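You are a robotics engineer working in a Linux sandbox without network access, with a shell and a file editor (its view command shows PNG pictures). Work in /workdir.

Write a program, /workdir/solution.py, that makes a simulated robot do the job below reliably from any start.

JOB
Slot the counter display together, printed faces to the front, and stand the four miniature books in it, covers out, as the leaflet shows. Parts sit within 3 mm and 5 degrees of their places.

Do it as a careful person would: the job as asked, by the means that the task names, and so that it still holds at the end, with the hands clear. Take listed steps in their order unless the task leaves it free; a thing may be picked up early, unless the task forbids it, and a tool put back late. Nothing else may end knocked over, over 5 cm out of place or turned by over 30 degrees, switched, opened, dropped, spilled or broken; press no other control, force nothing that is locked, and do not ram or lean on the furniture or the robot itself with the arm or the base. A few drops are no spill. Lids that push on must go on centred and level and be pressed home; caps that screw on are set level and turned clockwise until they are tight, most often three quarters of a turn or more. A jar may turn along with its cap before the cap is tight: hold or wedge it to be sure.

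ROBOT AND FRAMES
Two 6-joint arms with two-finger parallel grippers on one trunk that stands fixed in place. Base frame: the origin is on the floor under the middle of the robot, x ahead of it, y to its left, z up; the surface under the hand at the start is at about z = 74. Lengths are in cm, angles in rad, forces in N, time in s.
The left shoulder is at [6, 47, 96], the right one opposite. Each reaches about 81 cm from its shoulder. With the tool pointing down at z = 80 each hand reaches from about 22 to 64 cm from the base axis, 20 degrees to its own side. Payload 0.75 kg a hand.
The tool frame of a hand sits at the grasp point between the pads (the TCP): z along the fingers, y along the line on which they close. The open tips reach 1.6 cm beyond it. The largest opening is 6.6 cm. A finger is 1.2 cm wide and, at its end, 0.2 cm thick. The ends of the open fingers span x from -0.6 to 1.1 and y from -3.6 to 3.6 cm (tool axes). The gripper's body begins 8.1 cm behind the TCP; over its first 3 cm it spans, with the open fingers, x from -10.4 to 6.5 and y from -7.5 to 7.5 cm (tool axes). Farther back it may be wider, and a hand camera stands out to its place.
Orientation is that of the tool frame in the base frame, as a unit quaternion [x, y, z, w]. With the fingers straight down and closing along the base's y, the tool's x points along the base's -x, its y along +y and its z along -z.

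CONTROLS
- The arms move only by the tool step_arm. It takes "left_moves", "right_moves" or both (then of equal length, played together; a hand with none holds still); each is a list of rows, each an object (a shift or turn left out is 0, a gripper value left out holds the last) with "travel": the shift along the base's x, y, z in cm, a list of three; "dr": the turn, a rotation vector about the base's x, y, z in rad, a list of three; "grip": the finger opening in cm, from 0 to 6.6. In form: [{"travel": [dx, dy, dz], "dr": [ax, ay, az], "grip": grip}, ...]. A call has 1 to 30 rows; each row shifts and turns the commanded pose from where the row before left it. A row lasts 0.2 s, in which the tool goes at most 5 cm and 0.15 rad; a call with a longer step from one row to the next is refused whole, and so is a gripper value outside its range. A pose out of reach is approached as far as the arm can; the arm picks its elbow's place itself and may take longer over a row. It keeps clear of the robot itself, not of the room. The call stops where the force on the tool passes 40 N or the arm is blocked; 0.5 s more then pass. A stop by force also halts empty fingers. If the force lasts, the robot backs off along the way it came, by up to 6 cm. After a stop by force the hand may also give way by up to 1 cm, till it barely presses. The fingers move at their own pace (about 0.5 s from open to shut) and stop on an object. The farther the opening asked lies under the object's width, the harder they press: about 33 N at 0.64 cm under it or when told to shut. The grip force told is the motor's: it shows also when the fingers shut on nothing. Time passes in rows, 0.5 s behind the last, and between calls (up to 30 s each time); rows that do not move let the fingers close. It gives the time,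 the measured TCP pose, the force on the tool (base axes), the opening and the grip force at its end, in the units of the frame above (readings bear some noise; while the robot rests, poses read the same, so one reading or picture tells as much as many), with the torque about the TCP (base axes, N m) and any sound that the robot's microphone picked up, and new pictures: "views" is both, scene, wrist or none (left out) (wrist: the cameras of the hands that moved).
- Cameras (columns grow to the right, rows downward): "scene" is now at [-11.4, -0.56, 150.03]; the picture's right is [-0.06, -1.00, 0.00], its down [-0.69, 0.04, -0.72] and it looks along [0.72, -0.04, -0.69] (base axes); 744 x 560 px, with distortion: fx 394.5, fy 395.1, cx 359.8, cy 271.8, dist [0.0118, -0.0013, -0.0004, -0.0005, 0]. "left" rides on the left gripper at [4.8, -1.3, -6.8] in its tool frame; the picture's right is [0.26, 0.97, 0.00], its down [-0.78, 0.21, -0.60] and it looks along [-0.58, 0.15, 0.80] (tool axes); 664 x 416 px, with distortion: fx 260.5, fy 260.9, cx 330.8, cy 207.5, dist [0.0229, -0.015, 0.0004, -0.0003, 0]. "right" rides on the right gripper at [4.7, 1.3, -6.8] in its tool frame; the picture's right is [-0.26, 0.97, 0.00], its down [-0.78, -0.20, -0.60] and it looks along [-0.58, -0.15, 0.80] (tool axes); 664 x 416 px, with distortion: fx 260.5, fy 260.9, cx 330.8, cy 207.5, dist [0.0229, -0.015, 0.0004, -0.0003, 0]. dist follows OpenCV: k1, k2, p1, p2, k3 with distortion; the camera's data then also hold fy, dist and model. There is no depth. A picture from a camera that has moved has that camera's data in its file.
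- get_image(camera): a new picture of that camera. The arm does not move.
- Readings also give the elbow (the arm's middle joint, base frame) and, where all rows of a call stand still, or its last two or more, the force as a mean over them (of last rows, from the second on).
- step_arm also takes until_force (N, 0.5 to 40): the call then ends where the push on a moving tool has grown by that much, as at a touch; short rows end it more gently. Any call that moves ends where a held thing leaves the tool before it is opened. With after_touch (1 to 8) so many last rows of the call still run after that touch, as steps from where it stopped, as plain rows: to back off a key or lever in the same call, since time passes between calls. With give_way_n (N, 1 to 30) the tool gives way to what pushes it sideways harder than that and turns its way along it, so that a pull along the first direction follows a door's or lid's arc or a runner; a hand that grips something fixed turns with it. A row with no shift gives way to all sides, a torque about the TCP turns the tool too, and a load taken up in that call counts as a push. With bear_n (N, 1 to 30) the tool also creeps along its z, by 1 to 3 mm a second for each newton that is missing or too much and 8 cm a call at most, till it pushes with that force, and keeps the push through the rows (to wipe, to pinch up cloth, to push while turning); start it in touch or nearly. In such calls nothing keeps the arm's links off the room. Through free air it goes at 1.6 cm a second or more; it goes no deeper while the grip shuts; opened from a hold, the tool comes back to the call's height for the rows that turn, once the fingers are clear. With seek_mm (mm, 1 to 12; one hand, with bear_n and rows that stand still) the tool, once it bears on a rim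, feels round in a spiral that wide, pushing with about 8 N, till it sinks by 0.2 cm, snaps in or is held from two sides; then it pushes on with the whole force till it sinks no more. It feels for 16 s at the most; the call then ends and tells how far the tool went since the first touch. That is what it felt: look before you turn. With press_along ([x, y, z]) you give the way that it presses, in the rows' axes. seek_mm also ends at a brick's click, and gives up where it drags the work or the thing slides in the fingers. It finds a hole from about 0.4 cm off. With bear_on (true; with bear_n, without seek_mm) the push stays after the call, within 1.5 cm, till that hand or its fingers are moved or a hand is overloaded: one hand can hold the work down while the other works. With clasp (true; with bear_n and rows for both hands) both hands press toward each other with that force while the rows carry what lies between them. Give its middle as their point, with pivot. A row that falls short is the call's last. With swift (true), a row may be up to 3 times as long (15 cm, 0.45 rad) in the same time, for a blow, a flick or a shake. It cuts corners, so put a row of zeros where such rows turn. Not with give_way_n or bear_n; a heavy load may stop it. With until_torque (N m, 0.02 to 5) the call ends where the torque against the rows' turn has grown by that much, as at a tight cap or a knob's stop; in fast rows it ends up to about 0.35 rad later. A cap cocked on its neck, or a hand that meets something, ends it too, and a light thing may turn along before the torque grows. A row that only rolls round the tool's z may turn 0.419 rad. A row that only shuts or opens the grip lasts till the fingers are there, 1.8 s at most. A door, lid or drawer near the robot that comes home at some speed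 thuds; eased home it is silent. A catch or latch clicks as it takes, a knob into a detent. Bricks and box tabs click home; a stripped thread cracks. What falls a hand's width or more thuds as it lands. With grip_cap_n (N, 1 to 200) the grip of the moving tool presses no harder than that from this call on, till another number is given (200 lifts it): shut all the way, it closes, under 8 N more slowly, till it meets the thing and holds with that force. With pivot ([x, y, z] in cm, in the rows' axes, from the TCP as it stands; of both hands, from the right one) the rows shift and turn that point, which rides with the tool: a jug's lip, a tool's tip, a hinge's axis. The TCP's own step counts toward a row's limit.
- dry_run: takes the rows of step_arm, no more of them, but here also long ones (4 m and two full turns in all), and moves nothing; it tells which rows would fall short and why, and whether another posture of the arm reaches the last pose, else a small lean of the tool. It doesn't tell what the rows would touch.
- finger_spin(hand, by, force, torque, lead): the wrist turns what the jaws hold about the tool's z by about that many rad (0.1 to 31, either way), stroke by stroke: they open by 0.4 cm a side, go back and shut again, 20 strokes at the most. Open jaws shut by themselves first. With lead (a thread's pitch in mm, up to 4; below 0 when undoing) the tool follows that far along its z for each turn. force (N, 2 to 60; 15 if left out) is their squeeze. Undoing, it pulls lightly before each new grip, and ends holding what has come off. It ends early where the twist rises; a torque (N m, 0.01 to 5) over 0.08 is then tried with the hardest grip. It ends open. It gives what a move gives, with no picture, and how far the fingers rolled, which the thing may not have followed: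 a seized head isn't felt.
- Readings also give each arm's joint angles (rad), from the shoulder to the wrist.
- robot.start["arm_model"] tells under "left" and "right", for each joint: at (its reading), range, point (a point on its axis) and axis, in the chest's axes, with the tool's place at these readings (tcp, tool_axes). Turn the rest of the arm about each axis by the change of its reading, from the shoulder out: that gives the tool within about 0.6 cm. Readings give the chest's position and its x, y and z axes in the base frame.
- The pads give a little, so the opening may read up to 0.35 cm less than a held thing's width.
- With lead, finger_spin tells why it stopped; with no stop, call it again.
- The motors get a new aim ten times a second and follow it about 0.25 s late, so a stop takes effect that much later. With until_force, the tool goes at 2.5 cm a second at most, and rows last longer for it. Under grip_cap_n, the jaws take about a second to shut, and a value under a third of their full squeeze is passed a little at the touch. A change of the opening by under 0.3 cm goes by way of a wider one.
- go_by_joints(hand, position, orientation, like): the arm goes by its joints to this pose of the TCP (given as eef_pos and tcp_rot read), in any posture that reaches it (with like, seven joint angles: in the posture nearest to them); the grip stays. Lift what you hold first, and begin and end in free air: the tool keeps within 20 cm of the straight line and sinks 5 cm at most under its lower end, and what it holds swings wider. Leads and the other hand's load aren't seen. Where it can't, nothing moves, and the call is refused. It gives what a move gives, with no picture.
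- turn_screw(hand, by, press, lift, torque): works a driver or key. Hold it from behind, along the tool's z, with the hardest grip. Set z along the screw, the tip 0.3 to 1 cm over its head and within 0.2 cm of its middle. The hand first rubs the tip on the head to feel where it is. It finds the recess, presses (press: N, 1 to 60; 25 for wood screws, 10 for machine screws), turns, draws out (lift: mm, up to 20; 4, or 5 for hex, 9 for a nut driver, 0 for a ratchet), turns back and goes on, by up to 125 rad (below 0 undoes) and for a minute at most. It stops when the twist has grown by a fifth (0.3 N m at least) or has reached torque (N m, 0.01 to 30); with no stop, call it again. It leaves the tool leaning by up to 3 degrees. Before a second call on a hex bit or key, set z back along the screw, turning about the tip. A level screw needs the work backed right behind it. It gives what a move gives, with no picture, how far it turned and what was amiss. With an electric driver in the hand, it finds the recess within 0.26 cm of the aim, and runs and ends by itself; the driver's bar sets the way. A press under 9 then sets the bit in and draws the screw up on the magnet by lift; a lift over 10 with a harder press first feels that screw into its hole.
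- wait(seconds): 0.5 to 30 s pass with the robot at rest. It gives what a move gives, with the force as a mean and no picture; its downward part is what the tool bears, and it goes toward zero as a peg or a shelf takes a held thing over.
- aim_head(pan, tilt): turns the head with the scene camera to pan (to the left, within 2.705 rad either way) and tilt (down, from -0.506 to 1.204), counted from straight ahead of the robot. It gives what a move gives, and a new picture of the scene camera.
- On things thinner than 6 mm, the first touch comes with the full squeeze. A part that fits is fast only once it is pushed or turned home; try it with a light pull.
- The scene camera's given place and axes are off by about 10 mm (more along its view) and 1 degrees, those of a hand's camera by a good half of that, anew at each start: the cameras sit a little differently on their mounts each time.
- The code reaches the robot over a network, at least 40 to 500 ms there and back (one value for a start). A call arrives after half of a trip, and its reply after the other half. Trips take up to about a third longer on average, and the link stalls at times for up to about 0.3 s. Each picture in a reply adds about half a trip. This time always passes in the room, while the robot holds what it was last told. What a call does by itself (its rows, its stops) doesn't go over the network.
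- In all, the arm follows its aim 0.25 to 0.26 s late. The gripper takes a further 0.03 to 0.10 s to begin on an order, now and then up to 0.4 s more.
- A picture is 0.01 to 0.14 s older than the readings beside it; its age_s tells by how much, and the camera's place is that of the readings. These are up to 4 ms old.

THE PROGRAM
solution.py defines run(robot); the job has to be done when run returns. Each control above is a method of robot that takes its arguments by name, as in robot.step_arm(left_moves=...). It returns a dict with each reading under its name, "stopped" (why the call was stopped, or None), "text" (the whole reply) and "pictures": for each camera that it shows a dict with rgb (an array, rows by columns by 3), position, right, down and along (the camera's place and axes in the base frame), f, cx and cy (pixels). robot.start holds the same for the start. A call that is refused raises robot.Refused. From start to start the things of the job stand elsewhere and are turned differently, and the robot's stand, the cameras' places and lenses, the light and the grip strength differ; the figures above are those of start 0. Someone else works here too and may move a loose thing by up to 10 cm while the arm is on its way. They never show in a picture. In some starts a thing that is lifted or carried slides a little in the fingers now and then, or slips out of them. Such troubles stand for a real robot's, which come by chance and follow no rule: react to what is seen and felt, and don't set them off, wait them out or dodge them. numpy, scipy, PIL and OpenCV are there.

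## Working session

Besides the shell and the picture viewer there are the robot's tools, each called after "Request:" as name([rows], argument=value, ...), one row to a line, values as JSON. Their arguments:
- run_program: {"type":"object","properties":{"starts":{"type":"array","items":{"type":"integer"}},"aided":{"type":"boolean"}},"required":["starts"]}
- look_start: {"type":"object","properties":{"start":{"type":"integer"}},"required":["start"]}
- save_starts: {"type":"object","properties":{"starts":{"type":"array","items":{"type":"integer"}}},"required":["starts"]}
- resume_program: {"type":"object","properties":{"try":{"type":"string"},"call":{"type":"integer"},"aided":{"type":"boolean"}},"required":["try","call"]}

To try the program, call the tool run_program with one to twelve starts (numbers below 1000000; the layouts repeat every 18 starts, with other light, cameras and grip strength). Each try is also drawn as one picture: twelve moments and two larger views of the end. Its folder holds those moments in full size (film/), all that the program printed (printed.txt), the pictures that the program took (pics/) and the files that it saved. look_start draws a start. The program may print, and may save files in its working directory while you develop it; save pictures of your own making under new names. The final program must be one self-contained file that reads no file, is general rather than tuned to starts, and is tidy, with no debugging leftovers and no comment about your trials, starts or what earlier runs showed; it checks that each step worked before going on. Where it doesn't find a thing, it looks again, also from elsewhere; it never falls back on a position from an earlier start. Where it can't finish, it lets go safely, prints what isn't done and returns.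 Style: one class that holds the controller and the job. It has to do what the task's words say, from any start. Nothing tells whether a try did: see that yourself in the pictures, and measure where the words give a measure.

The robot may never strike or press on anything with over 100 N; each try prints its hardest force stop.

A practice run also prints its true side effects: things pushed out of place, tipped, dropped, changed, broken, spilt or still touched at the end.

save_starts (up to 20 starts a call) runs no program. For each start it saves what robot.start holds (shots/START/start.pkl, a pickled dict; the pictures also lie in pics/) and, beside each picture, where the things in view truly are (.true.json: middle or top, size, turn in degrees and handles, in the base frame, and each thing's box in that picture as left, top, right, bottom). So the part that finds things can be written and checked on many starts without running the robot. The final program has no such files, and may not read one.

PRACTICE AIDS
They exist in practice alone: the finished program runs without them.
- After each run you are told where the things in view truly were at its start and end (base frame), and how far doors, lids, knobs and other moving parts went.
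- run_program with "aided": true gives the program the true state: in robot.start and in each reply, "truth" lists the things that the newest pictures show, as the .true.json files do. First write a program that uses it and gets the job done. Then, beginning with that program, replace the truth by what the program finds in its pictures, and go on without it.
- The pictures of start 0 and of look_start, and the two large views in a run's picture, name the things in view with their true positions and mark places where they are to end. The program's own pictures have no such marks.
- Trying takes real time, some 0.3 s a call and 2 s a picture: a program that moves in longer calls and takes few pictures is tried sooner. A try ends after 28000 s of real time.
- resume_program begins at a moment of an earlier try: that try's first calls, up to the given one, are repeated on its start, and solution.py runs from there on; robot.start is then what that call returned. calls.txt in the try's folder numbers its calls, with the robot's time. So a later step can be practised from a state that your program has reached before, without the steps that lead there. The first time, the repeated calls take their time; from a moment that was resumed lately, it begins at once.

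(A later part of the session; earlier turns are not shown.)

```bash
cd /workdir; cat src/f_plan.py
```

```text
# ---------------------------------------------------------------- the display

DOWN = turn(y=180)
TIP = 1.73
SIDES = ("left side", "right side")
CROSSES = ("back", "middle", "lip")
CARDS = SIDES + CROSSES + ("header",)
HOLDERS = ("cross holder", "side holder")
STANDS = HOLDERS + ("plinth",)
RANGES = {"cross holder": (-60, 0), "side holder": (-5, 52), "plinth": (-40, 40)}
ORDER = SIDES + ("step",) + CROSSES + ("header",) + BOOKS

# Where the cards wait, in their holder's axes.
RACKS = {
    "left side": ("side holder", shift(3.5, 6, BOARD) @ turn(z=90)),
    "right side": ("side holder", shift(-3.5, 6, BOARD) @ turn(z=90)),
    "lip": ("cross holder", shift(0, -13, BOARD)),
    "header": ("cross holder", shift(0, 0.5, BOARD)),
    "middle": ("cross holder", shift(0, 6.8, BOARD)),
    "back": ("cross holder", shift(0, 12.2, BOARD)),
}
SHELF = shift(0, -6.5, BOARD)

# Where the leaflet puts each part, in the plinth's axes.
SEATS = {
    "left side": shift(-7.5, 0, 0.6) @ turn(z=90), "right side": shift(7.5, 0, 0.6) @ turn(z=90),
    "step": shift(0, 1.5, 2), "back": shift(0, 3.8, 2), "middle": shift(0, -0.8, 2), "lip": shift(0, -4.55, 2),
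    "header": shift(0, 3.8, 17),
    "red": shift(-3.6, 1.5, 8), "green": shift(3.6, 1.5, 8),
    "yellow": shift(-3.6, -2.67, 2), "blue": shift(3.6, -2.67, 2),
}

# How high over its seat each part first meets another one.
ENTRIES = {"left side": 1.4, "right side": 1.4, "step": 13.4, "back": 14.0, "middle": 7.95, "lip": 3.6,
           "header": 2.0, "red": 2.8, "green": 2.8, "yellow": 3.6, "blue": 3.6}

# How high over its seat a part may be let go, where the hand has no room lower down.
DROPS = {"middle": 1.5}

# The fingers' opening for taking each part, and for letting it go.
OPENINGS = {**dict.fromkeys(CARDS, (2.2, 1.2)), **dict.fromkeys(SIDES, (2.2, 2.2)),
            **dict.fromkeys(BOOKS, (6.6, 6.1)), "step": (6.2, 5.0)}
APPROACH = 5.0
WORK_YAW = -135

# How far poses may be off before a picture is looked at.
HAND_DOUBT = spread(0.25, 0.25, 0.25, 0.6, 0.6, 0.6)
STAND_DOUBT = spread(0.35, 0.35, 0.01, 0.03, 0.03, 1.3)
SMALL_DOUBT = spread(0.4, 0.4, 0.02, 0.1, 0.1, 4)
RACK_DOUBT = spread(0.3, 0.06, 0.02, 2.5, 0.1, 0.5)
SEAT_DOUBT = spread(0.08, 0.03, 0.05, 1.5, 0.2, 0.2)
HOLD_DOUBT = spread(0.25, 0.05, 0.25, 1.5, 2.5, 1.5)


def pinch(tip, tilt, flip, lean=0.0, across=0.0):
    """The tool's pose on a part, with the fingertips at tip.

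    The fingers close along the part's y, turned by across about z.  tilt takes
    the hand to the side in the fingers' plane, and lean takes it out of that plane."""
    return shift(*tip) @ turn(z=across) @ turn(x=lean) @ turn(y=tilt) @ DOWN @ turn(z=180 * flip) @ shift(z=-TIP)


def grasps(name, shape, tilts=(25, 30, 35, 45, 55)):
    """The ways to hold a part, each with its cost, the tool's pose for taking it and that for carrying it.

    A card that is taken with a lean straightens up between the fingers."""
    top = shape.high[2]
    if name in SIDES:
        ways = [(abs(tilt) / 25, (3.2 - tilt / 80, 0, 11.2), tilt, 0, 0) for tilt in range(-50, 11, 10)]
    elif name in BOOKS:
        ways = [(abs(tilt - tilts[2]) / 20, (0, 0.1, top - 1.5), tilt, 0, -90) for tilt in tilts]
    elif name == "step":
        ways = [(tilt / 25 + abs(x) / 3, (x, 0, top - 1.6), tilt, 0, 0) for tilt in (0, 10, 20, 30) for x in (0, -2, -4)]
    else:
        ways = [(tilt / 30 + abs(x) / 3 + lean / 3, (x, 0, top - (2.2 if top > 10 and lean < 6 else 1.4)), tilt, lean, 0)
                for tilt in (0, 10, 20, 30, 45, 60) for x in (0, -3, 3, 6) for lean in ((0, 5, 10, 15) if top > 8 else (0,))]
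    return sorted([(cost + flip / 3, pinch(tip, tilt, flip, lean, across), pinch(tip, tilt, flip, 0, across))
                   for cost, tip, tilt, lean, across in ways for flip in (0, 1)], key=lambda way: way[0])


def finger_skin(gap):
    """Points along the fingers' edges, in the tool's axes."""
    points = []
    for sign in (1, -1):
        blade, root = finger_points(gap, sign)
        share = np.linspace(0, 1, 7)[:, None, None]
        points += [(blade[:4] * (1 - share) + blade[[4, 6, 5, 7]] * share).reshape(-1, 3), root]
    return np.vstack(points)


HAND_SKIN = np.vstack([box_skin(low, high, 2.2) for low, high in HAND_BOXES])


def clearance(poses, points, boxes, floor=TABLE_Z):
    """For each pose, how near points that ride on it come to the boxes or the floor."""
    poses = np.reshape(poses, (-1, 4, 4))
    spots = (points @ poses[:, :3, :3].transpose(0, 2, 1) + poses[:, None, :3, 3]).astype(np.float32)
    middles = spots.mean(1)
    radius = np.linalg.norm(spots[0] - middles[0], axis=1).max()
    least = np.minimum(spots[..., 2].min(1) - floor, 7.5)
    for box in boxes:
        near = box_distance(middles, box) < radius + least
        if near.any():
            least[near] = np.minimum(least[near], box_distance(spots[near], box).min(1))
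    return least


def joint_line(arm, start, end, pace):
    """Joint angles along a straight line in joint space, eased at both ends, its start left out."""
    poses = forward(arm, np.linspace(start, end, 7))[0]
    steps = np.abs([difference(b, a) for a, b in zip(poses, poses[1:])])
    length = 6 * max(np.linalg.norm(steps[:, :3], axis=1).max(), 28 * np.linalg.norm(steps[:, 3:], axis=1).max())
    count = int(max(length, 20 * np.abs(end - start).max()) / pace) + 3
    speeds = np.minimum(np.minimum(np.arange(count), np.arange(count)[::-1]) * 0.4 + 0.3, 1)
    return start + np.outer(np.cumsum(speeds) / speeds.sum(), end - start)
```

```bash
cd /workdir; cat src/g_core.py
```

```text
# ---------------------------------------------------------------- the robot at work

# Half of the span in which friction holds each joint, and each joint's usual sag (rad).
PLAY = np.array([3.5, 8.5, 7.0, 2.5, 2.8, 3.0]) / 1000
SAG = np.array([0, -12, -6, 0, 0, 0]) / 1000
OPEN = 6.6
PLATFORM = (np.eye(4), np.array([-40, -70, 0]), np.array([16, 70, 79]))


class Assembler:
    """Drives the two arms and does the job.  A step that fails raises RuntimeError."""

    def __init__(self, robot):
        self.robot = robot
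        self.shapes = make_shapes()
        self.frames, self.hands, self.lenses = {}, {}, {}
        self.votes = dict.fromkeys(("plinth",) + BOOKS, 0.0)
        self.done = []
        start = robot.start
        for name in HANDS:
            angles = np.array(start[name + "_joint angles"])[MOTORS]
            self.hands[name] = Record(
                name=name, eye=name + " eye", hold=name + " hold", side=1 if name == "left" else -1,
                arm=make_arm(start["arm_model"][name], start["chest position"]), held=None,
                aim=angles + SAG, sag=SAG.copy(), offsets=np.zeros(9), rest=np.zeros(6),
                doubt=np.diag(np.append(np.array([0.7, 0.8, 0.9, 1.4, 1.6, 1.8]) * DEG, [0.2] * 3) ** 2))
            read = shift(*start[name + "_eef_pos"])
            read[:3, :3] = Rotation.from_quat(start[name + "_tcp_rot"]).as_matrix()
            self.frames[name] = frame(read)
            self.frames[name + " eye"] = frame(inverse(read) @ camera_pose(start["pictures"][name]), name)
            self.frames[name + " hold"] = frame(np.eye(4), name)
        self.note(start)

    # ------------------------------------------------------------ where the hands are

    def other(self, hand):
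        return self.hands["right" if hand.name == "left" else "left"]

    def note(self, reply):
        """Takes over the readings of a reply."""
        for hand in self.hands.values():
            hand.angles = np.array(reply[hand.name + "_joint angles"])[MOTORS]
            hand.gap = reply[hand.name + "_finger_gap"]
            self.frames[hand.name].pose = self.tool_at(hand, hand.angles)[0]
        return reply

    def pose(self, name):
        return placed(self.frames, name)

    def tool_at(self, hand, angles):
        """Where the tool truly is when the joints read these angles."""
        return displaced(forward(hand.arm, angles + hand.offsets[:6])[0], hand.rest + np.append(hand.offsets[6:], [0] * 3))

    def angles_for(self, hand, poses):
        angles, room = backward(hand.arm, displaced(poses, -hand.rest - np.append(hand.offsets[6:], [0] * 3)))
        return angles - hand.offsets[:6], room

    def learn_offsets(self, hand, sigma):
        """Explains the tool's pose, as a picture gave it, by offsets of the joints and the shoulder."""
        seen, hand.rest = self.frames[hand.name].pose, np.zeros(6)
        slopes = np.c_[jacobian(hand.arm, hand.angles), np.eye(6, 3)]
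        noise = np.diag(spread(0.15, 0.15, 0.15, 0.35, 0.35, 0.35) ** 2 + np.repeat(sigma.reshape(2, 3).max(1), 3) ** 2)
        gain = hand.doubt @ slopes.T @ np.linalg.inv(slopes @ hand.doubt @ slopes.T + noise)
        hand.offsets = hand.offsets + gain @ difference(seen, self.tool_at(hand, hand.angles)[0])
        hand.doubt = 1.03 * (hand.doubt - gain @ slopes @ hand.doubt)
        hand.rest = difference(seen, self.tool_at(hand, hand.angles)[0])

    # ------------------------------------------------------------ moving

    def play(self, hand, path, gap=None, free=True):
        """Takes the joints through these angles, aiming past them by their friction and sag.

        In free air, the sag is learnt anew from where the joints come to rest."""
        before = hand.angles
        slack = np.clip(hand.aim - before - hand.sag, -PLAY, PLAY)
        aims = [hand.aim]
        for step, angles in zip(np.diff([before, *path], axis=0), path):
            slack = np.clip(slack + step * PLAY / 0.001, -PLAY, PLAY)
            aims.append(angles + hand.sag + slack)
        self.send(hand, aims, gap)
        if free:
            lag = hand.aim - hand.angles
            slid = (np.abs(slack) > 0.99 * PLAY) & (np.abs(hand.angles - before) > 0.002)
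            hand.sag = np.clip(np.where(slid, (hand.sag + lag - slack) / 2, hand.sag), lag - PLAY, lag + PLAY)

    def send(self, hand, aims, gap=None):
        poses = forward(hand.arm, aims)[0]
        rows = []
        for six in map(difference, poses[1:], poses):
            count = int(max(np.linalg.norm(six[:3]) / 4.8, np.linalg.norm(six[3:]) / 0.145)) + 1
            row = {"travel": (six[:3] / count).tolist(), "dr": (six[3:] / count).tolist()}
            rows += [row if gap is None else dict(row, grip=gap)] * count
        hand.aim = aims[-1]
        for first in range(0, len(rows), 30):
            reply = self.note(self.robot.step_arm(**{hand.name + "_moves": rows[first:first + 30]}))
            if reply["stopped"] or any("out of reach" in key for key in reply):
                hand.aim = hand.angles + hand.sag
            if reply["stopped"]:
                raise RuntimeError(f"the {hand.name} arm was stopped: {reply['stopped']}")

    def set_gap(self, hand, gap):
        self.note(self.robot.step_arm(**{hand.name + "_moves": [{"grip": gap}]}))

    def relax(self, hand):
        """Lets the arm press no more on what it touches."""
        self.send(hand, [hand.aim, hand.angles + hand.sag])

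    def follow(self, hand, poses, gap=None, free=True):
        angles, room = self.angles_for(hand, poses)
        if room.min() < -0.1 or np.abs(np.diff([hand.angles, *angles], axis=0)).max() > 1.0:
            raise RuntimeError(f"the {hand.name} hand cannot reach")
        self.play(hand, angles, gap, free)

    def slide(self, hand, pose, pace=1.0, gap=None, free=True):
        """Moves the tool along a straight line, by pace (cm) a row, and ends gently."""
        poses = line(self.pose(hand.name), pose, pace)
        last = poses[-2] if len(poses) > 1 else self.pose(hand.name)
        self.follow(hand, [*poses[:-1], displaced(last, 0.7 * difference(pose, last)), pose], gap, free)

    def miss(self, hand, pose, points, axes):
        """How far points of the tool are from where they would be at this pose, along these axes."""
        return np.abs((carry(self.pose(hand.name), points) - carry(pose, points)) @ axes[:3, :3]).max(0)

    def settle(self, hand, pose, slack, points=((0, 0, TIP),), axes=None, tries=8):
        """Corrects the arm till points of the tool are within slack of where they belong."""
        for _ in range(tries):
            if np.all(self.miss(hand, pose, points, pose if axes is None else axes) <= slack):
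                return True
            self.slide(hand, pose, 0.5)
        return False

    # ------------------------------------------------------------ planning

    def boxes(self, names):
        return [(self.pose(name), low, high) for name in names for low, high in self.frames[name].shape.boxes]

    def things(self, *but):
        """The names of what stands about, apart from what is held."""
        held = [hand.held for hand in self.hands.values()]
        return [name for name, part in self.frames.items() if part.shape and name not in held + list(but)]

    def arm_boxes(self, hand, angles=None):
        angles = hand.angles if angles is None else angles
        tool, wide = self.tool_at(hand, angles)[0], hand.gap / 2
        fingers = [((-1.7, -wide - 1.5, -2.5), (1.7, wide + 1.5, TIP)), ((-2.7, -wide - 3, -8.1), (3, wide + 3, -2.5))]
        boxes = [(tool, *np.array(box)) for box in [*HAND_BOXES, *fingers]] + limb_boxes(hand.arm, angles)
        if hand.held:
            part = tool @ inverse(self.pose(hand.name)) @ self.pose(hand.held)
            boxes.append((part, self.shapes[hand.held].low, self.shapes[hand.held].high))
        return boxes

    def room_along(self, hand, angles, boxes):
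        """How near the hand, its load and its forearm come to the boxes at each row of angles."""
        points = [HAND_SKIN, finger_skin(hand.gap)]
        if hand.held:
            points.append(carry(inverse(self.pose(hand.name)) @ self.pose(hand.held), self.shapes[hand.held].rim))
        forearm = np.linspace(hand.arm.points[2], hand.arm.points[4], 8)
        return np.minimum(clearance(self.tool_at(hand, angles), np.vstack(points), boxes),
                          clearance(forward(hand.arm, angles)[1][2], forearm, boxes) - 3.5)

    def stops(self, hand, angles):
        """Joint angles around these, mostly higher and nearer to the shoulder, that a route may go by."""
        tool = self.tool_at(hand, angles)[0]
        home = np.append(hand.arm.points[1, :2] - tool[:2, 3], 0)
        home /= np.linalg.norm(home)
        moves = [[0, 0, up] + home * back for up, back in ((4, 0), (9, 0), (15, 0), (5, 4), (10, 5), (15, 7), (20, 12), (8, 12))]
        moves += [-tool[:3, 2] * back for back in (4, 9)]
        poses = [shift(*move) @ tool for move in moves]
        for six in np.random.default_rng(0).standard_normal((50, 6)) * spread(7, 7, 6, 15, 15, 20):
            poses.append(displaced(tool, six + np.append(4 * home + [0, 0, 10], [0, 0, 0])))
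        angles, room = self.angles_for(hand, poses)
        return angles[room > 0.5]

    def route(self, hand, goal):
        """A path of joint angles to the goal that keeps clear of everything, or None."""
        boxes = self.boxes(self.things()) + self.arm_boxes(self.other(hand)) + [PLATFORM]
        ends = np.array([hand.angles, goal])
        tight, spots = self.room_along(hand, ends, boxes), self.tool_at(hand, ends)[:, :3, 3]

        def clear(angles):
            away = np.linalg.norm(self.tool_at(hand, angles)[:, None, :3, 3] - spots, axis=2)
            return self.room_along(hand, angles, boxes) >= np.minimum((tight - 0.25 + 0.2 * away).min(1), 2.4)

        if tight[1] < 0.2:
            return None
        nodes = np.vstack([self.stops(hand, ends[0]), self.stops(hand, goal), [0.3, -0.35, 1.5, 0, 1.5, ends[:, 5].mean()]])
        nodes = np.vstack([ends, nodes[clear(nodes)]])
        lengths = np.linalg.norm((nodes[:, None] - nodes) * [4, 4, 3, 1, 1.5, 1], axis=2) + 0.15
        checked = np.zeros(lengths.shape, bool)
        for _ in range(500):
            onward, way = dijkstra(lengths, indices=1, return_predecessors=True)[1], [0]
            while way[-1] > 1 or len(way) == 1:
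                way.append(onward[way[-1]])
            if way[-1] < 0:
                break
            legs = list(zip(way, way[1:]))
            for a, b in sorted(legs, key=min):
                checked[a, b] = checked[a, b] or clear(joint_line(hand.arm, nodes[a], nodes[b], 1.5)).all()
                if not checked[a, b]:
                    lengths[a, b] = lengths[b, a] = 0
                    break
            else:
                return np.vstack([joint_line(hand.arm, nodes[a], nodes[b], 2.4 if hand.held else 3.6) for a, b in legs])
        return None

    def travel(self, hand, pose, gap=None, make_room=True):
        """Takes the tool to a pose through free air.  The other hand gives way if it has to."""
        angles, room = self.angles_for(hand, pose)
        if room[0] < 0:
            raise RuntimeError(f"the {hand.name} hand cannot reach")
        path = self.route(hand, angles[0])
        if path is None and make_room and not self.other(hand).held:
            self.park(self.other(hand), False)
            path = self.route(hand, angles[0])
        if path is None:
            raise RuntimeError(f"the {hand.name} hand finds no free way")
        self.play(hand, path, gap)

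    def park(self, hand, make_room=True):
        """Takes a hand out to the side, from where it looks at the table's middle."""
        pose = shift(32, 38 * hand.side, 101) @ turn(z=-62 * hand.side) @ turn(y=-33) @ DOWN
        if np.abs(difference(pose, self.pose(hand.name))[:3]).max() > 2:
            self.travel(hand, pose, OPEN, make_room)

    # ------------------------------------------------------------ looking

    def mask(self, view, camera, own=None, tools=None):
        """Marks where the robot hides things in a view."""
        hulls = []
        for hand in self.hands.values():
            tool, angles = (tools or {}).get(hand.name, (self.pose(hand.name), hand.angles))
            hulls += [carry(tool, part) for sign in (1, -1) for part in finger_points(hand.gap, sign)]
            if hand.name != own:
                hulls += [box_corners(box) for box in [(tool, *box) for box in HAND_BOXES] + limb_boxes(hand.arm, angles)]
        view.hidden = cv2.dilate(hull_mask(view, [carry(inverse(camera), hull) for hull in hulls]), np.ones((7, 7)))

    def look(self, *cameras):
        views = []
        for camera in cameras:
            picture = self.robot.get_image(camera=camera)["pictures"][camera]
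            view = develop(picture)
            if camera == "scene":
                view.camera, view.aside = camera, 1.5
                self.frames.setdefault(camera, frame(camera_pose(picture)))
            else:
                view.camera, view.aside, view.gap = camera + " eye", 2.0, self.hands[camera].gap
            self.mask(view, self.pose(view.camera), camera)
            self.lenses[camera] = Record(size=view.size, focal=view.focal, centre=view.centre, dist=view.dist)
            views.append(view)
        return views

    def doubt(self, name):
        """How far a thing may be from where it was last seen."""
        parent = self.frames[name].parent
        if name in CARDS and parent:
            return RACK_DOUBT if parent in HOLDERS else SEAT_DOUBT
        return STAND_DOUBT if name in HOLDERS + ("plinth",) else SMALL_DOUBT

    def refit(self, views, names, scale=1.0, cameras=1.0, doubts=None):
        """Fits the hands that took the views, and these things, to the pictures.

        Where the first of the things is not borne out, nothing is changed."""
        free = {}
        for view in views:
            if view.camera == "scene":
                free["scene"] = HAND_DOUBT * cameras / 2
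            else:
                free[self.frames[view.camera].parent] = HAND_DOUBT * np.repeat([min(cameras, 1.4), cameras], 3)
        for name in sorted(names, key=lambda name: len(lineage(self.frames, name))):
            holder = self.frames[name].parent
            if holder and holder.endswith("hold"):
                free[holder] = HOLD_DOUBT * scale
            else:
                free[name] = self.doubt(name) * (1 if name in CARDS else scale)
        free.update(doubts or {})
        before = {name: self.frames[name].pose for name in free}
        result = fit(self.frames, views, list(names), free)
        result.shown = lambda name: result.count[name] >= 10 and result.share[name] >= 0.5
        if not result.shown(names[0]):
            for name, pose in before.items():
                self.frames[name].pose = pose
            return result
        for name in free:
            if name in HANDS:
                self.learn_offsets(self.hands[name], result.sigma[name])
        for name in names:
            if name in self.votes and result.shown(name) and name not in self.done:
                self.votes[name] += sum(facing_vote(self.frames, view, name) for view in views)
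                if self.votes[name] < 0:
                    self.frames[name].pose = self.frames[name].pose @ turn(z=180)
                    self.votes[name] *= -1
        return result

    def group(self, name):
        """A thing and all that stands in it."""
        return [name] + [other for other, part in self.frames.items() if part.parent == name]

    def ground(self, spots, *but):
        """The height of the table, or of a holder's board, at these spots."""
        heights = np.full(len(spots), TABLE_Z)
        for holder in HOLDERS:
            if holder in self.frames and holder not in but:
                inside = np.abs(carry(inverse(self.pose(holder)), spots))[:, :2] < self.shapes[holder].high[:2]
                heights[inside.all(1)] += BOARD
        return heights

    def find(self, name, views, xs=(24, 68), ys=(-60, 52)):
        """Searches the views for a thing that stands upright, and tells whether it is there."""
        self.frames.setdefault(name, frame(np.eye(4), None, self.shapes[name]))
        for card, (holder, pose) in RACKS.items():
            if holder == name:
                self.frames.setdefault(card, frame(pose, holder, self.shapes[card]))
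        group = self.group(name)
        pieces = [(self.shapes[part], inverse(self.pose(name)) @ self.pose(part)) for part in group]
        yaws = np.arange(-130, -49, 5) if name in HOLDERS else np.arange(0, 180 if len(group) == 1 and name not in BOOKS else 360, 12)
        found = search(self.frames, views, pieces, np.array([turn(z=yaw) for yaw in yaws]), xs, ys,
                       lambda spots: self.ground(spots, name))
        boxes = self.boxes([other for other in self.things(*group) if other in RACKS])
        first, best = {part: self.frames[part].pose for part in group}, (0.55, None)
        for match, pose in found:
            if match < 0.6 * found[0][0] or clearance(shift(z=0.5) @ pose, self.shapes[name].rim, boxes)[0] < 0:
                continue
            self.frames[name].pose = pose
            free = {part: self.doubt(part) * (2.5 if part == name else 1) for part in group}
            free[name][2:5] = 0
            result = fit(self.frames, views, group, free)
            merit = result.share[name] + 0.5 * match
            if result.count[name] >= 8 and merit > best[0]:
                best = merit, {part: self.frames[part].pose for part in group}
            for part in group:
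                self.frames[part].pose = first[part]
        for part, pose in (best[1] or {}).items():
            self.frames[part].pose = pose
        if name in self.votes and len(group) == 1:
            self.votes[name] = 0.0
        return best[1] is not None

    def watch(self, hand, points, azimuth, elevation=38, distance=23, busy=()):
        """Takes a hand to where its camera sees these points, as nearly as may be from the given side.

        busy are joint angles that the other arm is going to pass through."""
        other, lens = self.other(hand), self.lenses[hand.name]
        eye, middle = self.frames[hand.eye].pose, np.mean(points, 0)
        sight = eye[:3, :3] @ [0, -0.16, 0.987]
        ways = [(abs(swing) / 22 + abs(rise) / 12 + more / 5 + abs(bank) / 150,
                 turn(z=azimuth + 180 + swing) @ turn(y=elevation + rise - 90) @ turn(z=bank), distance + more)
                for swing in range(-100, 101, 20) for rise in (-12, 0, 12, 24) for more in (0, 4, 9, 15) for bank in range(-160, 161, 40)]
        ways.sort(key=lambda way: way[0])
        upright = np.eye(4)
        upright[:3, :3] = Rotation.align_vectors([[0, 0, -1], [0, 1, 0]], [sight, [0, 1, 0]], [100, 1])[0].as_matrix()
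        poses = np.array([shift(*middle) @ facing @ upright @ shift(*(-eye[:3, 3] - sight * far)) for _, facing, far in ways])
        angles, room = self.angles_for(hand, poses)
        fixed = self.boxes(self.things()) + [PLATFORM]
        moving = [box for row in [other.angles, *busy] for box in self.arm_boxes(other, row)] if len(busy) else []
        chosen = np.flatnonzero(room > 1.5)[:500]
        chosen = chosen[np.minimum(self.room_along(hand, angles[chosen], fixed) + 0.5, self.room_along(hand, angles[chosen], moving)) > 3]
        costs = []
        for number in chosen[:30]:
            camera = poses[number] @ eye
            self.mask(lens, camera, hand.name, {hand.name: (poses[number], angles[number])})
            seen = carry(inverse(camera), points)
            bodies = [(self.frames[name].shape, inverse(camera) @ self.pose(name)) for name in self.things()]
            pixels = project(lens, seen)
            shown = (within(lens, pixels, 12) & (lookup(lens.hidden, pixels[:, None])[:, 0] == 0)
                     & (cast(bodies, camera, seen / seen[:, 2:])[0] > seen[:, 2] - 1))
            costs.append(ways[number][0] + 7 * (1 - shown.mean()))
        if not costs:
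            raise RuntimeError(f"the {hand.name} hand finds no place to look from")
        best = poses[chosen[np.argmin(costs)]]
        if np.abs(difference(best, self.pose(hand.name)) * [1, 1, 1, 20, 20, 20]).max() > 2:
            self.travel(hand, best, OPEN)
```

```bash
cd /workdir; cat src/h_stock.py src/i_take.py src/j_fit.py
```

```text
    # ------------------------------------------------------------ taking stock

    def inspect(self, name, *cameras, scale=1.0):
        """Looks at a thing and all around it, and tells whether it is about where it was."""
        views = self.look(*cameras)
        names = [name] + [other for other, part in self.frames.items() if part.shape and other != name]
        return any(self.refit(views, names, scale * more).shown(name) for more in (1, 3))

    def calibrate(self):
        """Finds how each hand's camera sits, from the outline of its fingers."""
        for hand in self.hands.values():
            first = develop(self.robot.start["pictures"][hand.name])
            first.camera, first.aside, first.gap = hand.eye, 2.0, self.robot.start[hand.name + "_finger_gap"]
            result = fit(self.frames, [first, *self.look(hand.name)], [hand.name],
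                         {hand.eye: spread(0.5, 0.5, 0.5, 0.45, 0.45, 0.45)}, (1, 0.4, 0.15))
            if result.share[hand.name] < 0.4:
                raise RuntimeError(f"the {hand.name} camera does not show its fingers")

    def anchor(self, views, names):
        """Fits all three cameras to the things, and then shifts the whole to where the hands are read."""
        read = np.array([self.pose(name)[:2, 3] for name in HANDS]) @ [1, 1j]
        fit(self.frames, views[:1], names, {"scene": spread(1, 1, 1.5, 1, 1, 1), **{name: self.doubt(name) for name in names}})
        for name, view in zip(HANDS, views[1:]):
            fit(self.frames, [view], names, {name: spread(1.2, 1.2, 0.6, 2, 2, 2)}, (1, 0.5, 0.2))
        result = fit(self.frames, views, names, {**dict.fromkeys(("scene",) + HANDS, 2 * HAND_DOUBT),
                                                 **{name: self.doubt(name) for name in names}})
        seen = np.array([self.pose(name)[:2, 3] for name in HANDS]) @ [1, 1j]
        angle = np.angle((read[0] - read[1]) / (seen[0] - seen[1]))
        move = read.mean() - seen.mean() * np.exp(1j * angle)
        for part in self.frames.values():
            if part.parent is None:
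                part.pose = twist([move.real, move.imag, 0, 0, 0, angle]) @ part.pose
        for name in HANDS:
            self.learn_offsets(self.hands[name], result.sigma[name])

    def survey(self):
        """Finds everything, and how the cameras truly sit."""
        self.note(self.robot.aim_head(pan=0.0, tilt=0.85))
        for hand in self.hands.values():
            here = self.pose(hand.name)
            self.slide(hand, shift(-2, 3 * hand.side, max(0, 102 - here[2, 3])) @ here, 2, OPEN)
        for hand in self.hands.values():
            self.park(hand)
        self.calibrate()
        views = self.look("scene", *HANDS)
        for name in STANDS:
            if not self.find(name, views[:1], ys=RANGES[name]):
                raise RuntimeError(f"the {name} is not to be seen")
        self.anchor(views, list(STANDS + CARDS))
        for name in ("step",) + BOOKS:
            if not self.find(name, views):
                raise RuntimeError(f"the {name} is not to be seen")
        self.refit(views, self.things())

    # ------------------------------------------------------------ taking and letting go

    def hand_room(self, hand, poses, gap, boxes):
        """How far the arm is from its limits, and the hand from the boxes, at poses of the tool."""
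        angles, room = self.angles_for(hand, poses)
        forearm = np.linspace(hand.arm.points[2], hand.arm.points[4], 8)
        return room, np.minimum.reduce([clearance(poses, HAND_SKIN, boxes) - 0.3, clearance(poses, finger_skin(gap), boxes),
                                        clearance(forward(hand.arm, angles)[1][2], forearm, boxes) - 4])

    def choose(self, hand, name, goal, entry, ways=None):
        """The best grasp for taking a part and setting it down at the goal.  A cost over 100 rules it out.

        The step's ends are alike, so its own axes may be turned round for this."""
        boxes = self.boxes(self.things(name))
        best = Record(cost=np.inf)
        for (cost, *grips), half in product(ways or grasps(name, self.shapes[name]), (0, 180) if name == "step" else (0,)):
            part = self.pose(name) @ turn(z=half)
            for tool, rise, gap in zip((part @ grips[0], goal @ grips[1]), (2.5, entry + 1.5), OPENINGS[name]):
                if cost < best.cost:
                    poses = np.array([tool, shift(z=rise) @ tool, tool @ shift(z=-APPROACH)])
                    room, clear = (values.min() for values in self.hand_room(hand, poses, gap, boxes))
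                    cost += max(3 - room, 0) + 4 * max(0.8 - clear, 0) + (100 if room < 0.3 or clear < 0.1 else 0)
            if cost < best.cost:
                best = Record(cost=cost, taking=grips[0], carrying=grips[1], half=half)
        self.frames[name].pose = self.frames[name].pose @ turn(z=best.half)
        return best

    def expect(self, name, *cameras):
        if not self.inspect(name, *cameras):
            raise RuntimeError(f"the {name} is not where it was")

    def reach(self, hand, name, grasp, gap, depth, slack):
        """Brings the open fingers to a grasp on a thing, looking on the way.

        depth is how far before the grasp the fingertips pass the thing's outside."""
        self.travel(hand, self.pose(name) @ grasp @ shift(z=-APPROACH), gap)
        for back in (APPROACH, depth + 0.7):
            self.slide(hand, self.pose(name) @ grasp @ shift(z=-back))
            self.expect(name, hand.name, "scene")
        self.settle(hand, self.pose(name) @ grasp @ shift(z=-depth - 0.7), slack)
        self.slide(hand, self.pose(name) @ grasp, 0.6, free=False)

    def take(self, hand, name, grasp):
        """Grasps a part and lifts it out of its place."""
        if grasp.cost > 100:
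            raise RuntimeError(f"there is no way to grasp the {name}")
        shape = self.shapes[name]
        width = np.abs(grasp.taking[:3, 1]) @ (shape.high - shape.low) if name not in CARDS else 0.3
        depth = min((shape.high[2] - carry(grasp.taking, [0, 0, TIP])[2]) / -grasp.taking[2, 2], 3.3)
        self.reach(hand, name, grasp.taking, OPENINGS[name][0], depth, (0.2, 0.12, 0.3))
        self.set_gap(hand, 0.0)
        if not 0.4 * width < hand.gap < width + 0.3 or hand.gap < width - 0.5:
            self.let_go(hand, OPENINGS[name][0])
            raise RuntimeError(f"the fingers missed the {name}")
        rise = shift(*self.pose(name)[:3, 2] * 2.5)
        hand.held = name
        self.frames[hand.hold].pose = shift(z=TIP - 0.3)
        self.frames[name].parent = hand.hold
        self.frames[name].pose = inverse(grasp.carrying @ self.frames[hand.hold].pose)
        self.slide(hand, rise @ self.pose(hand.name), 0.6, free=False)

    def tool_for(self, hand, pose):
        """The pose of the tool that puts the held part at this pose."""
        return pose @ inverse(self.pose(hand.held)) @ self.pose(hand.name)

    def let_go(self, hand, gap, parent=None):
        """Opens the fingers and draws them back."""
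        self.relax(hand)
        if hand.held:
            attach(self.frames, hand.held, parent)
        hand.held = None
        self.set_gap(hand, gap)
        self.slide(hand, self.pose(hand.name) @ shift(z=-APPROACH), 1.0, free=False)

    def put(self, hand, name, goal):
        """Stands the held step or book at a free place."""
        self.travel(hand, self.tool_for(hand, shift(z=3) @ goal))
        self.expect(name, hand.name, "scene")
        self.settle(hand, self.tool_for(hand, shift(z=1) @ goal), 0.25)
        self.slide(hand, self.tool_for(hand, shift(z=-0.15) @ goal), 0.4, free=False)
        self.let_go(hand, OPEN)
        self.frames[name].pose = shift(*self.pose(name)[:2, 3], goal[2, 3]) @ turn(z=yaw_of(self.pose(name)))

    # ------------------------------------------------------------ the plinth

    def plinth_room(self, poses, *but):
        boxes = self.boxes(self.things(*self.group("plinth"), *but))
        return clearance(poses, self.shapes["plinth"].rim, boxes, 0)

    def work_place(self):
        """Where the plinth is best worked on: near, between the holders, and facing the left arm."""
        spots = corners([36, 37.5, 39], np.arange(-22, 16, 0.5), [TABLE_Z])
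        poses = np.array([shift(*spot) @ turn(z=WORK_YAW) for spot in spots])
        merit = 4 * np.minimum(self.plinth_room(poses, "step"), 2.6) - np.abs(spots - [36, -6, TABLE_Z]) @ [0.3, 0.3, 0]
        return poses[np.argmax(merit)]

    def plinth_path(self, goal):
        """The roomiest of a few ways to push the plinth over the table to the goal."""
        start = self.pose("plinth")
        x, y, yaw = *start[:2, 3], yaw_of(start)
        paths = []
        for stops in ([(*goal[:2, 3], yaw)], [(x, goal[1, 3], yaw), (*goal[:2, 3], yaw)], [], [(x, goal[1, 3], yaw_of(goal))]):
            poses = [start] + [shift(a, b, TABLE_Z) @ turn(z=angle) for a, b, angle in stops] + [goal]
            path = np.vstack([line(a, b, 1.0) for a, b in zip(poses, poses[1:])])
            room = self.plinth_room(path, "step")
            paths.append((np.maximum(2 - room, 0).dot(np.maximum(2 - room, 0)) + 0.02 * len(path), path))
        return min(paths, key=lambda entry: entry[0])[1]

    def shelve_step(self):
        """Takes the step out of the plinth's way, to a free place on the cross panels' holder."""
        hand = self.hands["right"]
        self.take(hand, "step", self.choose(hand, "step", self.pose("cross holder") @ SHELF, 1.5))
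        self.put(hand, "step", self.pose("cross holder") @ SHELF)

    def drag(self, path):
        """Pinches an end of the plinth, one fingertip in its slot, and takes it along the path as far as the arm can."""
        start, boxes, gap = self.pose("plinth"), self.boxes(self.things("plinth")), 2.9
        best = (0, None)
        for hand, end, along, tilt, across in product(self.hands.values(), (1, -1), (0, -4, 4), (0, -20, 20), (90, -90)):
            grasp = pinch((end * (7.6 + gap / 2), along, 1.5), tilt, 0, across=across)
            poses = np.array([start, *path]) @ grasp
            angles, room = self.angles_for(hand, poses)
            able = ((np.minimum(room, self.angles_for(hand, poses @ shift(z=-APPROACH))[1]) > 1.5)
                    & (np.abs(np.diff(angles, axis=0, prepend=angles[:1])).max(1) < 1))
            cost = abs(along) / 2 + abs(tilt) / 4
            if np.append(able, False).argmin() - cost + 10 > best[0]:
                for back in (0, APPROACH):
                    able &= self.hand_room(hand, poses @ shift(z=-back), gap, boxes)[1] > 0.8
                count = np.append(able, False).argmin() - 1
                merit = count - cost + 10 * (count == len(path))
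                if count > 0 and merit > best[0]:
                    best = merit, (hand, grasp, count)
        if best[1] is None:
            raise RuntimeError("the plinth cannot be reached")
        hand, grasp, count = best[1]
        self.reach(hand, "plinth", grasp, gap, 0.5, (0.4, 0.07, 0.2))
        self.set_gap(hand, 0.0)
        if 1.9 < hand.gap < 2.6 and np.abs(difference(self.pose("plinth"), start)[:3]).max() < 1.5:
            moves = path[:count] @ inverse(self.pose("plinth"))
            self.follow(hand, shift(z=0.1) @ moves @ self.pose(hand.name), free=False)
            self.frames["plinth"].pose = path[count - 1]
        self.let_go(hand, 2.7)
        self.expect("plinth", hand.name, "scene")

    def set_plinth(self):
        """Brings the plinth to where both hands reach all of it."""
        for _ in range(6):
            goal = self.work_place()
            off = difference(goal, self.pose("plinth"))
            if np.hypot(*off[:2]) < 1.5 and abs(off[5]) < 6 * DEG:
                return
            path = self.plinth_path(goal)
            shelved = np.linalg.norm(difference(self.pose("cross holder") @ SHELF, self.pose("step"))[:3]) < 1.5
            if not shelved and clearance(path, self.shapes["plinth"].rim, self.boxes(["step"]), 0).min() < 2.5:
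                self.shelve_step()
            else:
                self.drag(path)
        raise RuntimeError("the plinth does not come to its place")

    # ------------------------------------------------------------ fitting the parts in

    def seat(self, name):
        return self.pose("plinth") @ SEATS[name]

    def worker(self, name):
        return self.hands["left" if name in SIDES + BOOKS else "right"]

    def stand_by(self, hand, name, grasp):
        """Takes the other hand to where it sees a part go into its seat."""
        seat, entry = self.seat(name), ENTRIES[name]
        tools = [shift(z=rise) @ seat @ grasp @ shift(z=-back) for rise, back in ((0, 0), (entry + 2, 0), (0, APPROACH))]
        wide = min(self.shapes[name].high[0], 7.5)
        points = carry(seat, corners(np.linspace(-wide, wide, 5), [0], np.linspace(entry * 0.4, entry + 3, 3)))
        azimuth = yaw_of(self.pose("plinth")) - (90 if hand.name == "right" else 0)
        self.watch(self.other(hand), points, azimuth, busy=self.angles_for(hand, np.array(tools))[0])

    def foot(self, hand):
        """The two ends of the held part's foot, in the tool's axes."""
        wide = min(self.shapes[hand.held].high[0], 7.5)
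        return carry(inverse(self.pose(hand.name)) @ self.pose(hand.held), [(-wide, 0, 0), (wide, 0, 0)])

    def offsets(self, name):
        """How far the two ends of a part's foot are from their places, in the seat's axes."""
        wide = min(self.shapes[name].high[0], 7.5)
        ends = np.array([(-wide, 0, 0), (wide, 0, 0)])
        return carry(inverse(self.seat(name)) @ self.pose(name), ends) - ends

    def line_up(self, hand, offset, slack):
        """Brings the held part to this offset from its seat, as both hands' cameras see it."""
        name = hand.held
        for _ in range(4):
            goal = self.tool_for(hand, self.seat(name) @ offset)
            self.settle(hand, goal, slack, self.foot(hand), self.seat(name))
            self.expect(name, *HANDS)
            if np.all(self.miss(hand, self.tool_for(hand, self.seat(name) @ offset), self.foot(hand), self.seat(name)) < 1.3 * np.array(slack)):
                return

    def push(self, hand, offset):
        self.slide(hand, self.tool_for(hand, self.seat(hand.held) @ offset), 0.25, free=False)
        self.expect(hand.held, *HANDS)

    def fetch(self, name):
        """Takes a part and holds it over its seat."""
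        hand = self.worker(name)
        grasp = self.choose(hand, name, self.seat(name) @ shift(z=DROPS.get(name, 0)), ENTRIES[name])
        self.stand_by(hand, name, grasp.carrying)
        self.take(hand, name, grasp)
        self.travel(hand, self.tool_for(hand, self.seat(name) @ shift(z=ENTRIES[name] + 2)))
        self.stand_by(hand, name, inverse(self.pose(name)) @ self.pose(hand.name))
        self.expect(name, *HANDS)
        return hand
```

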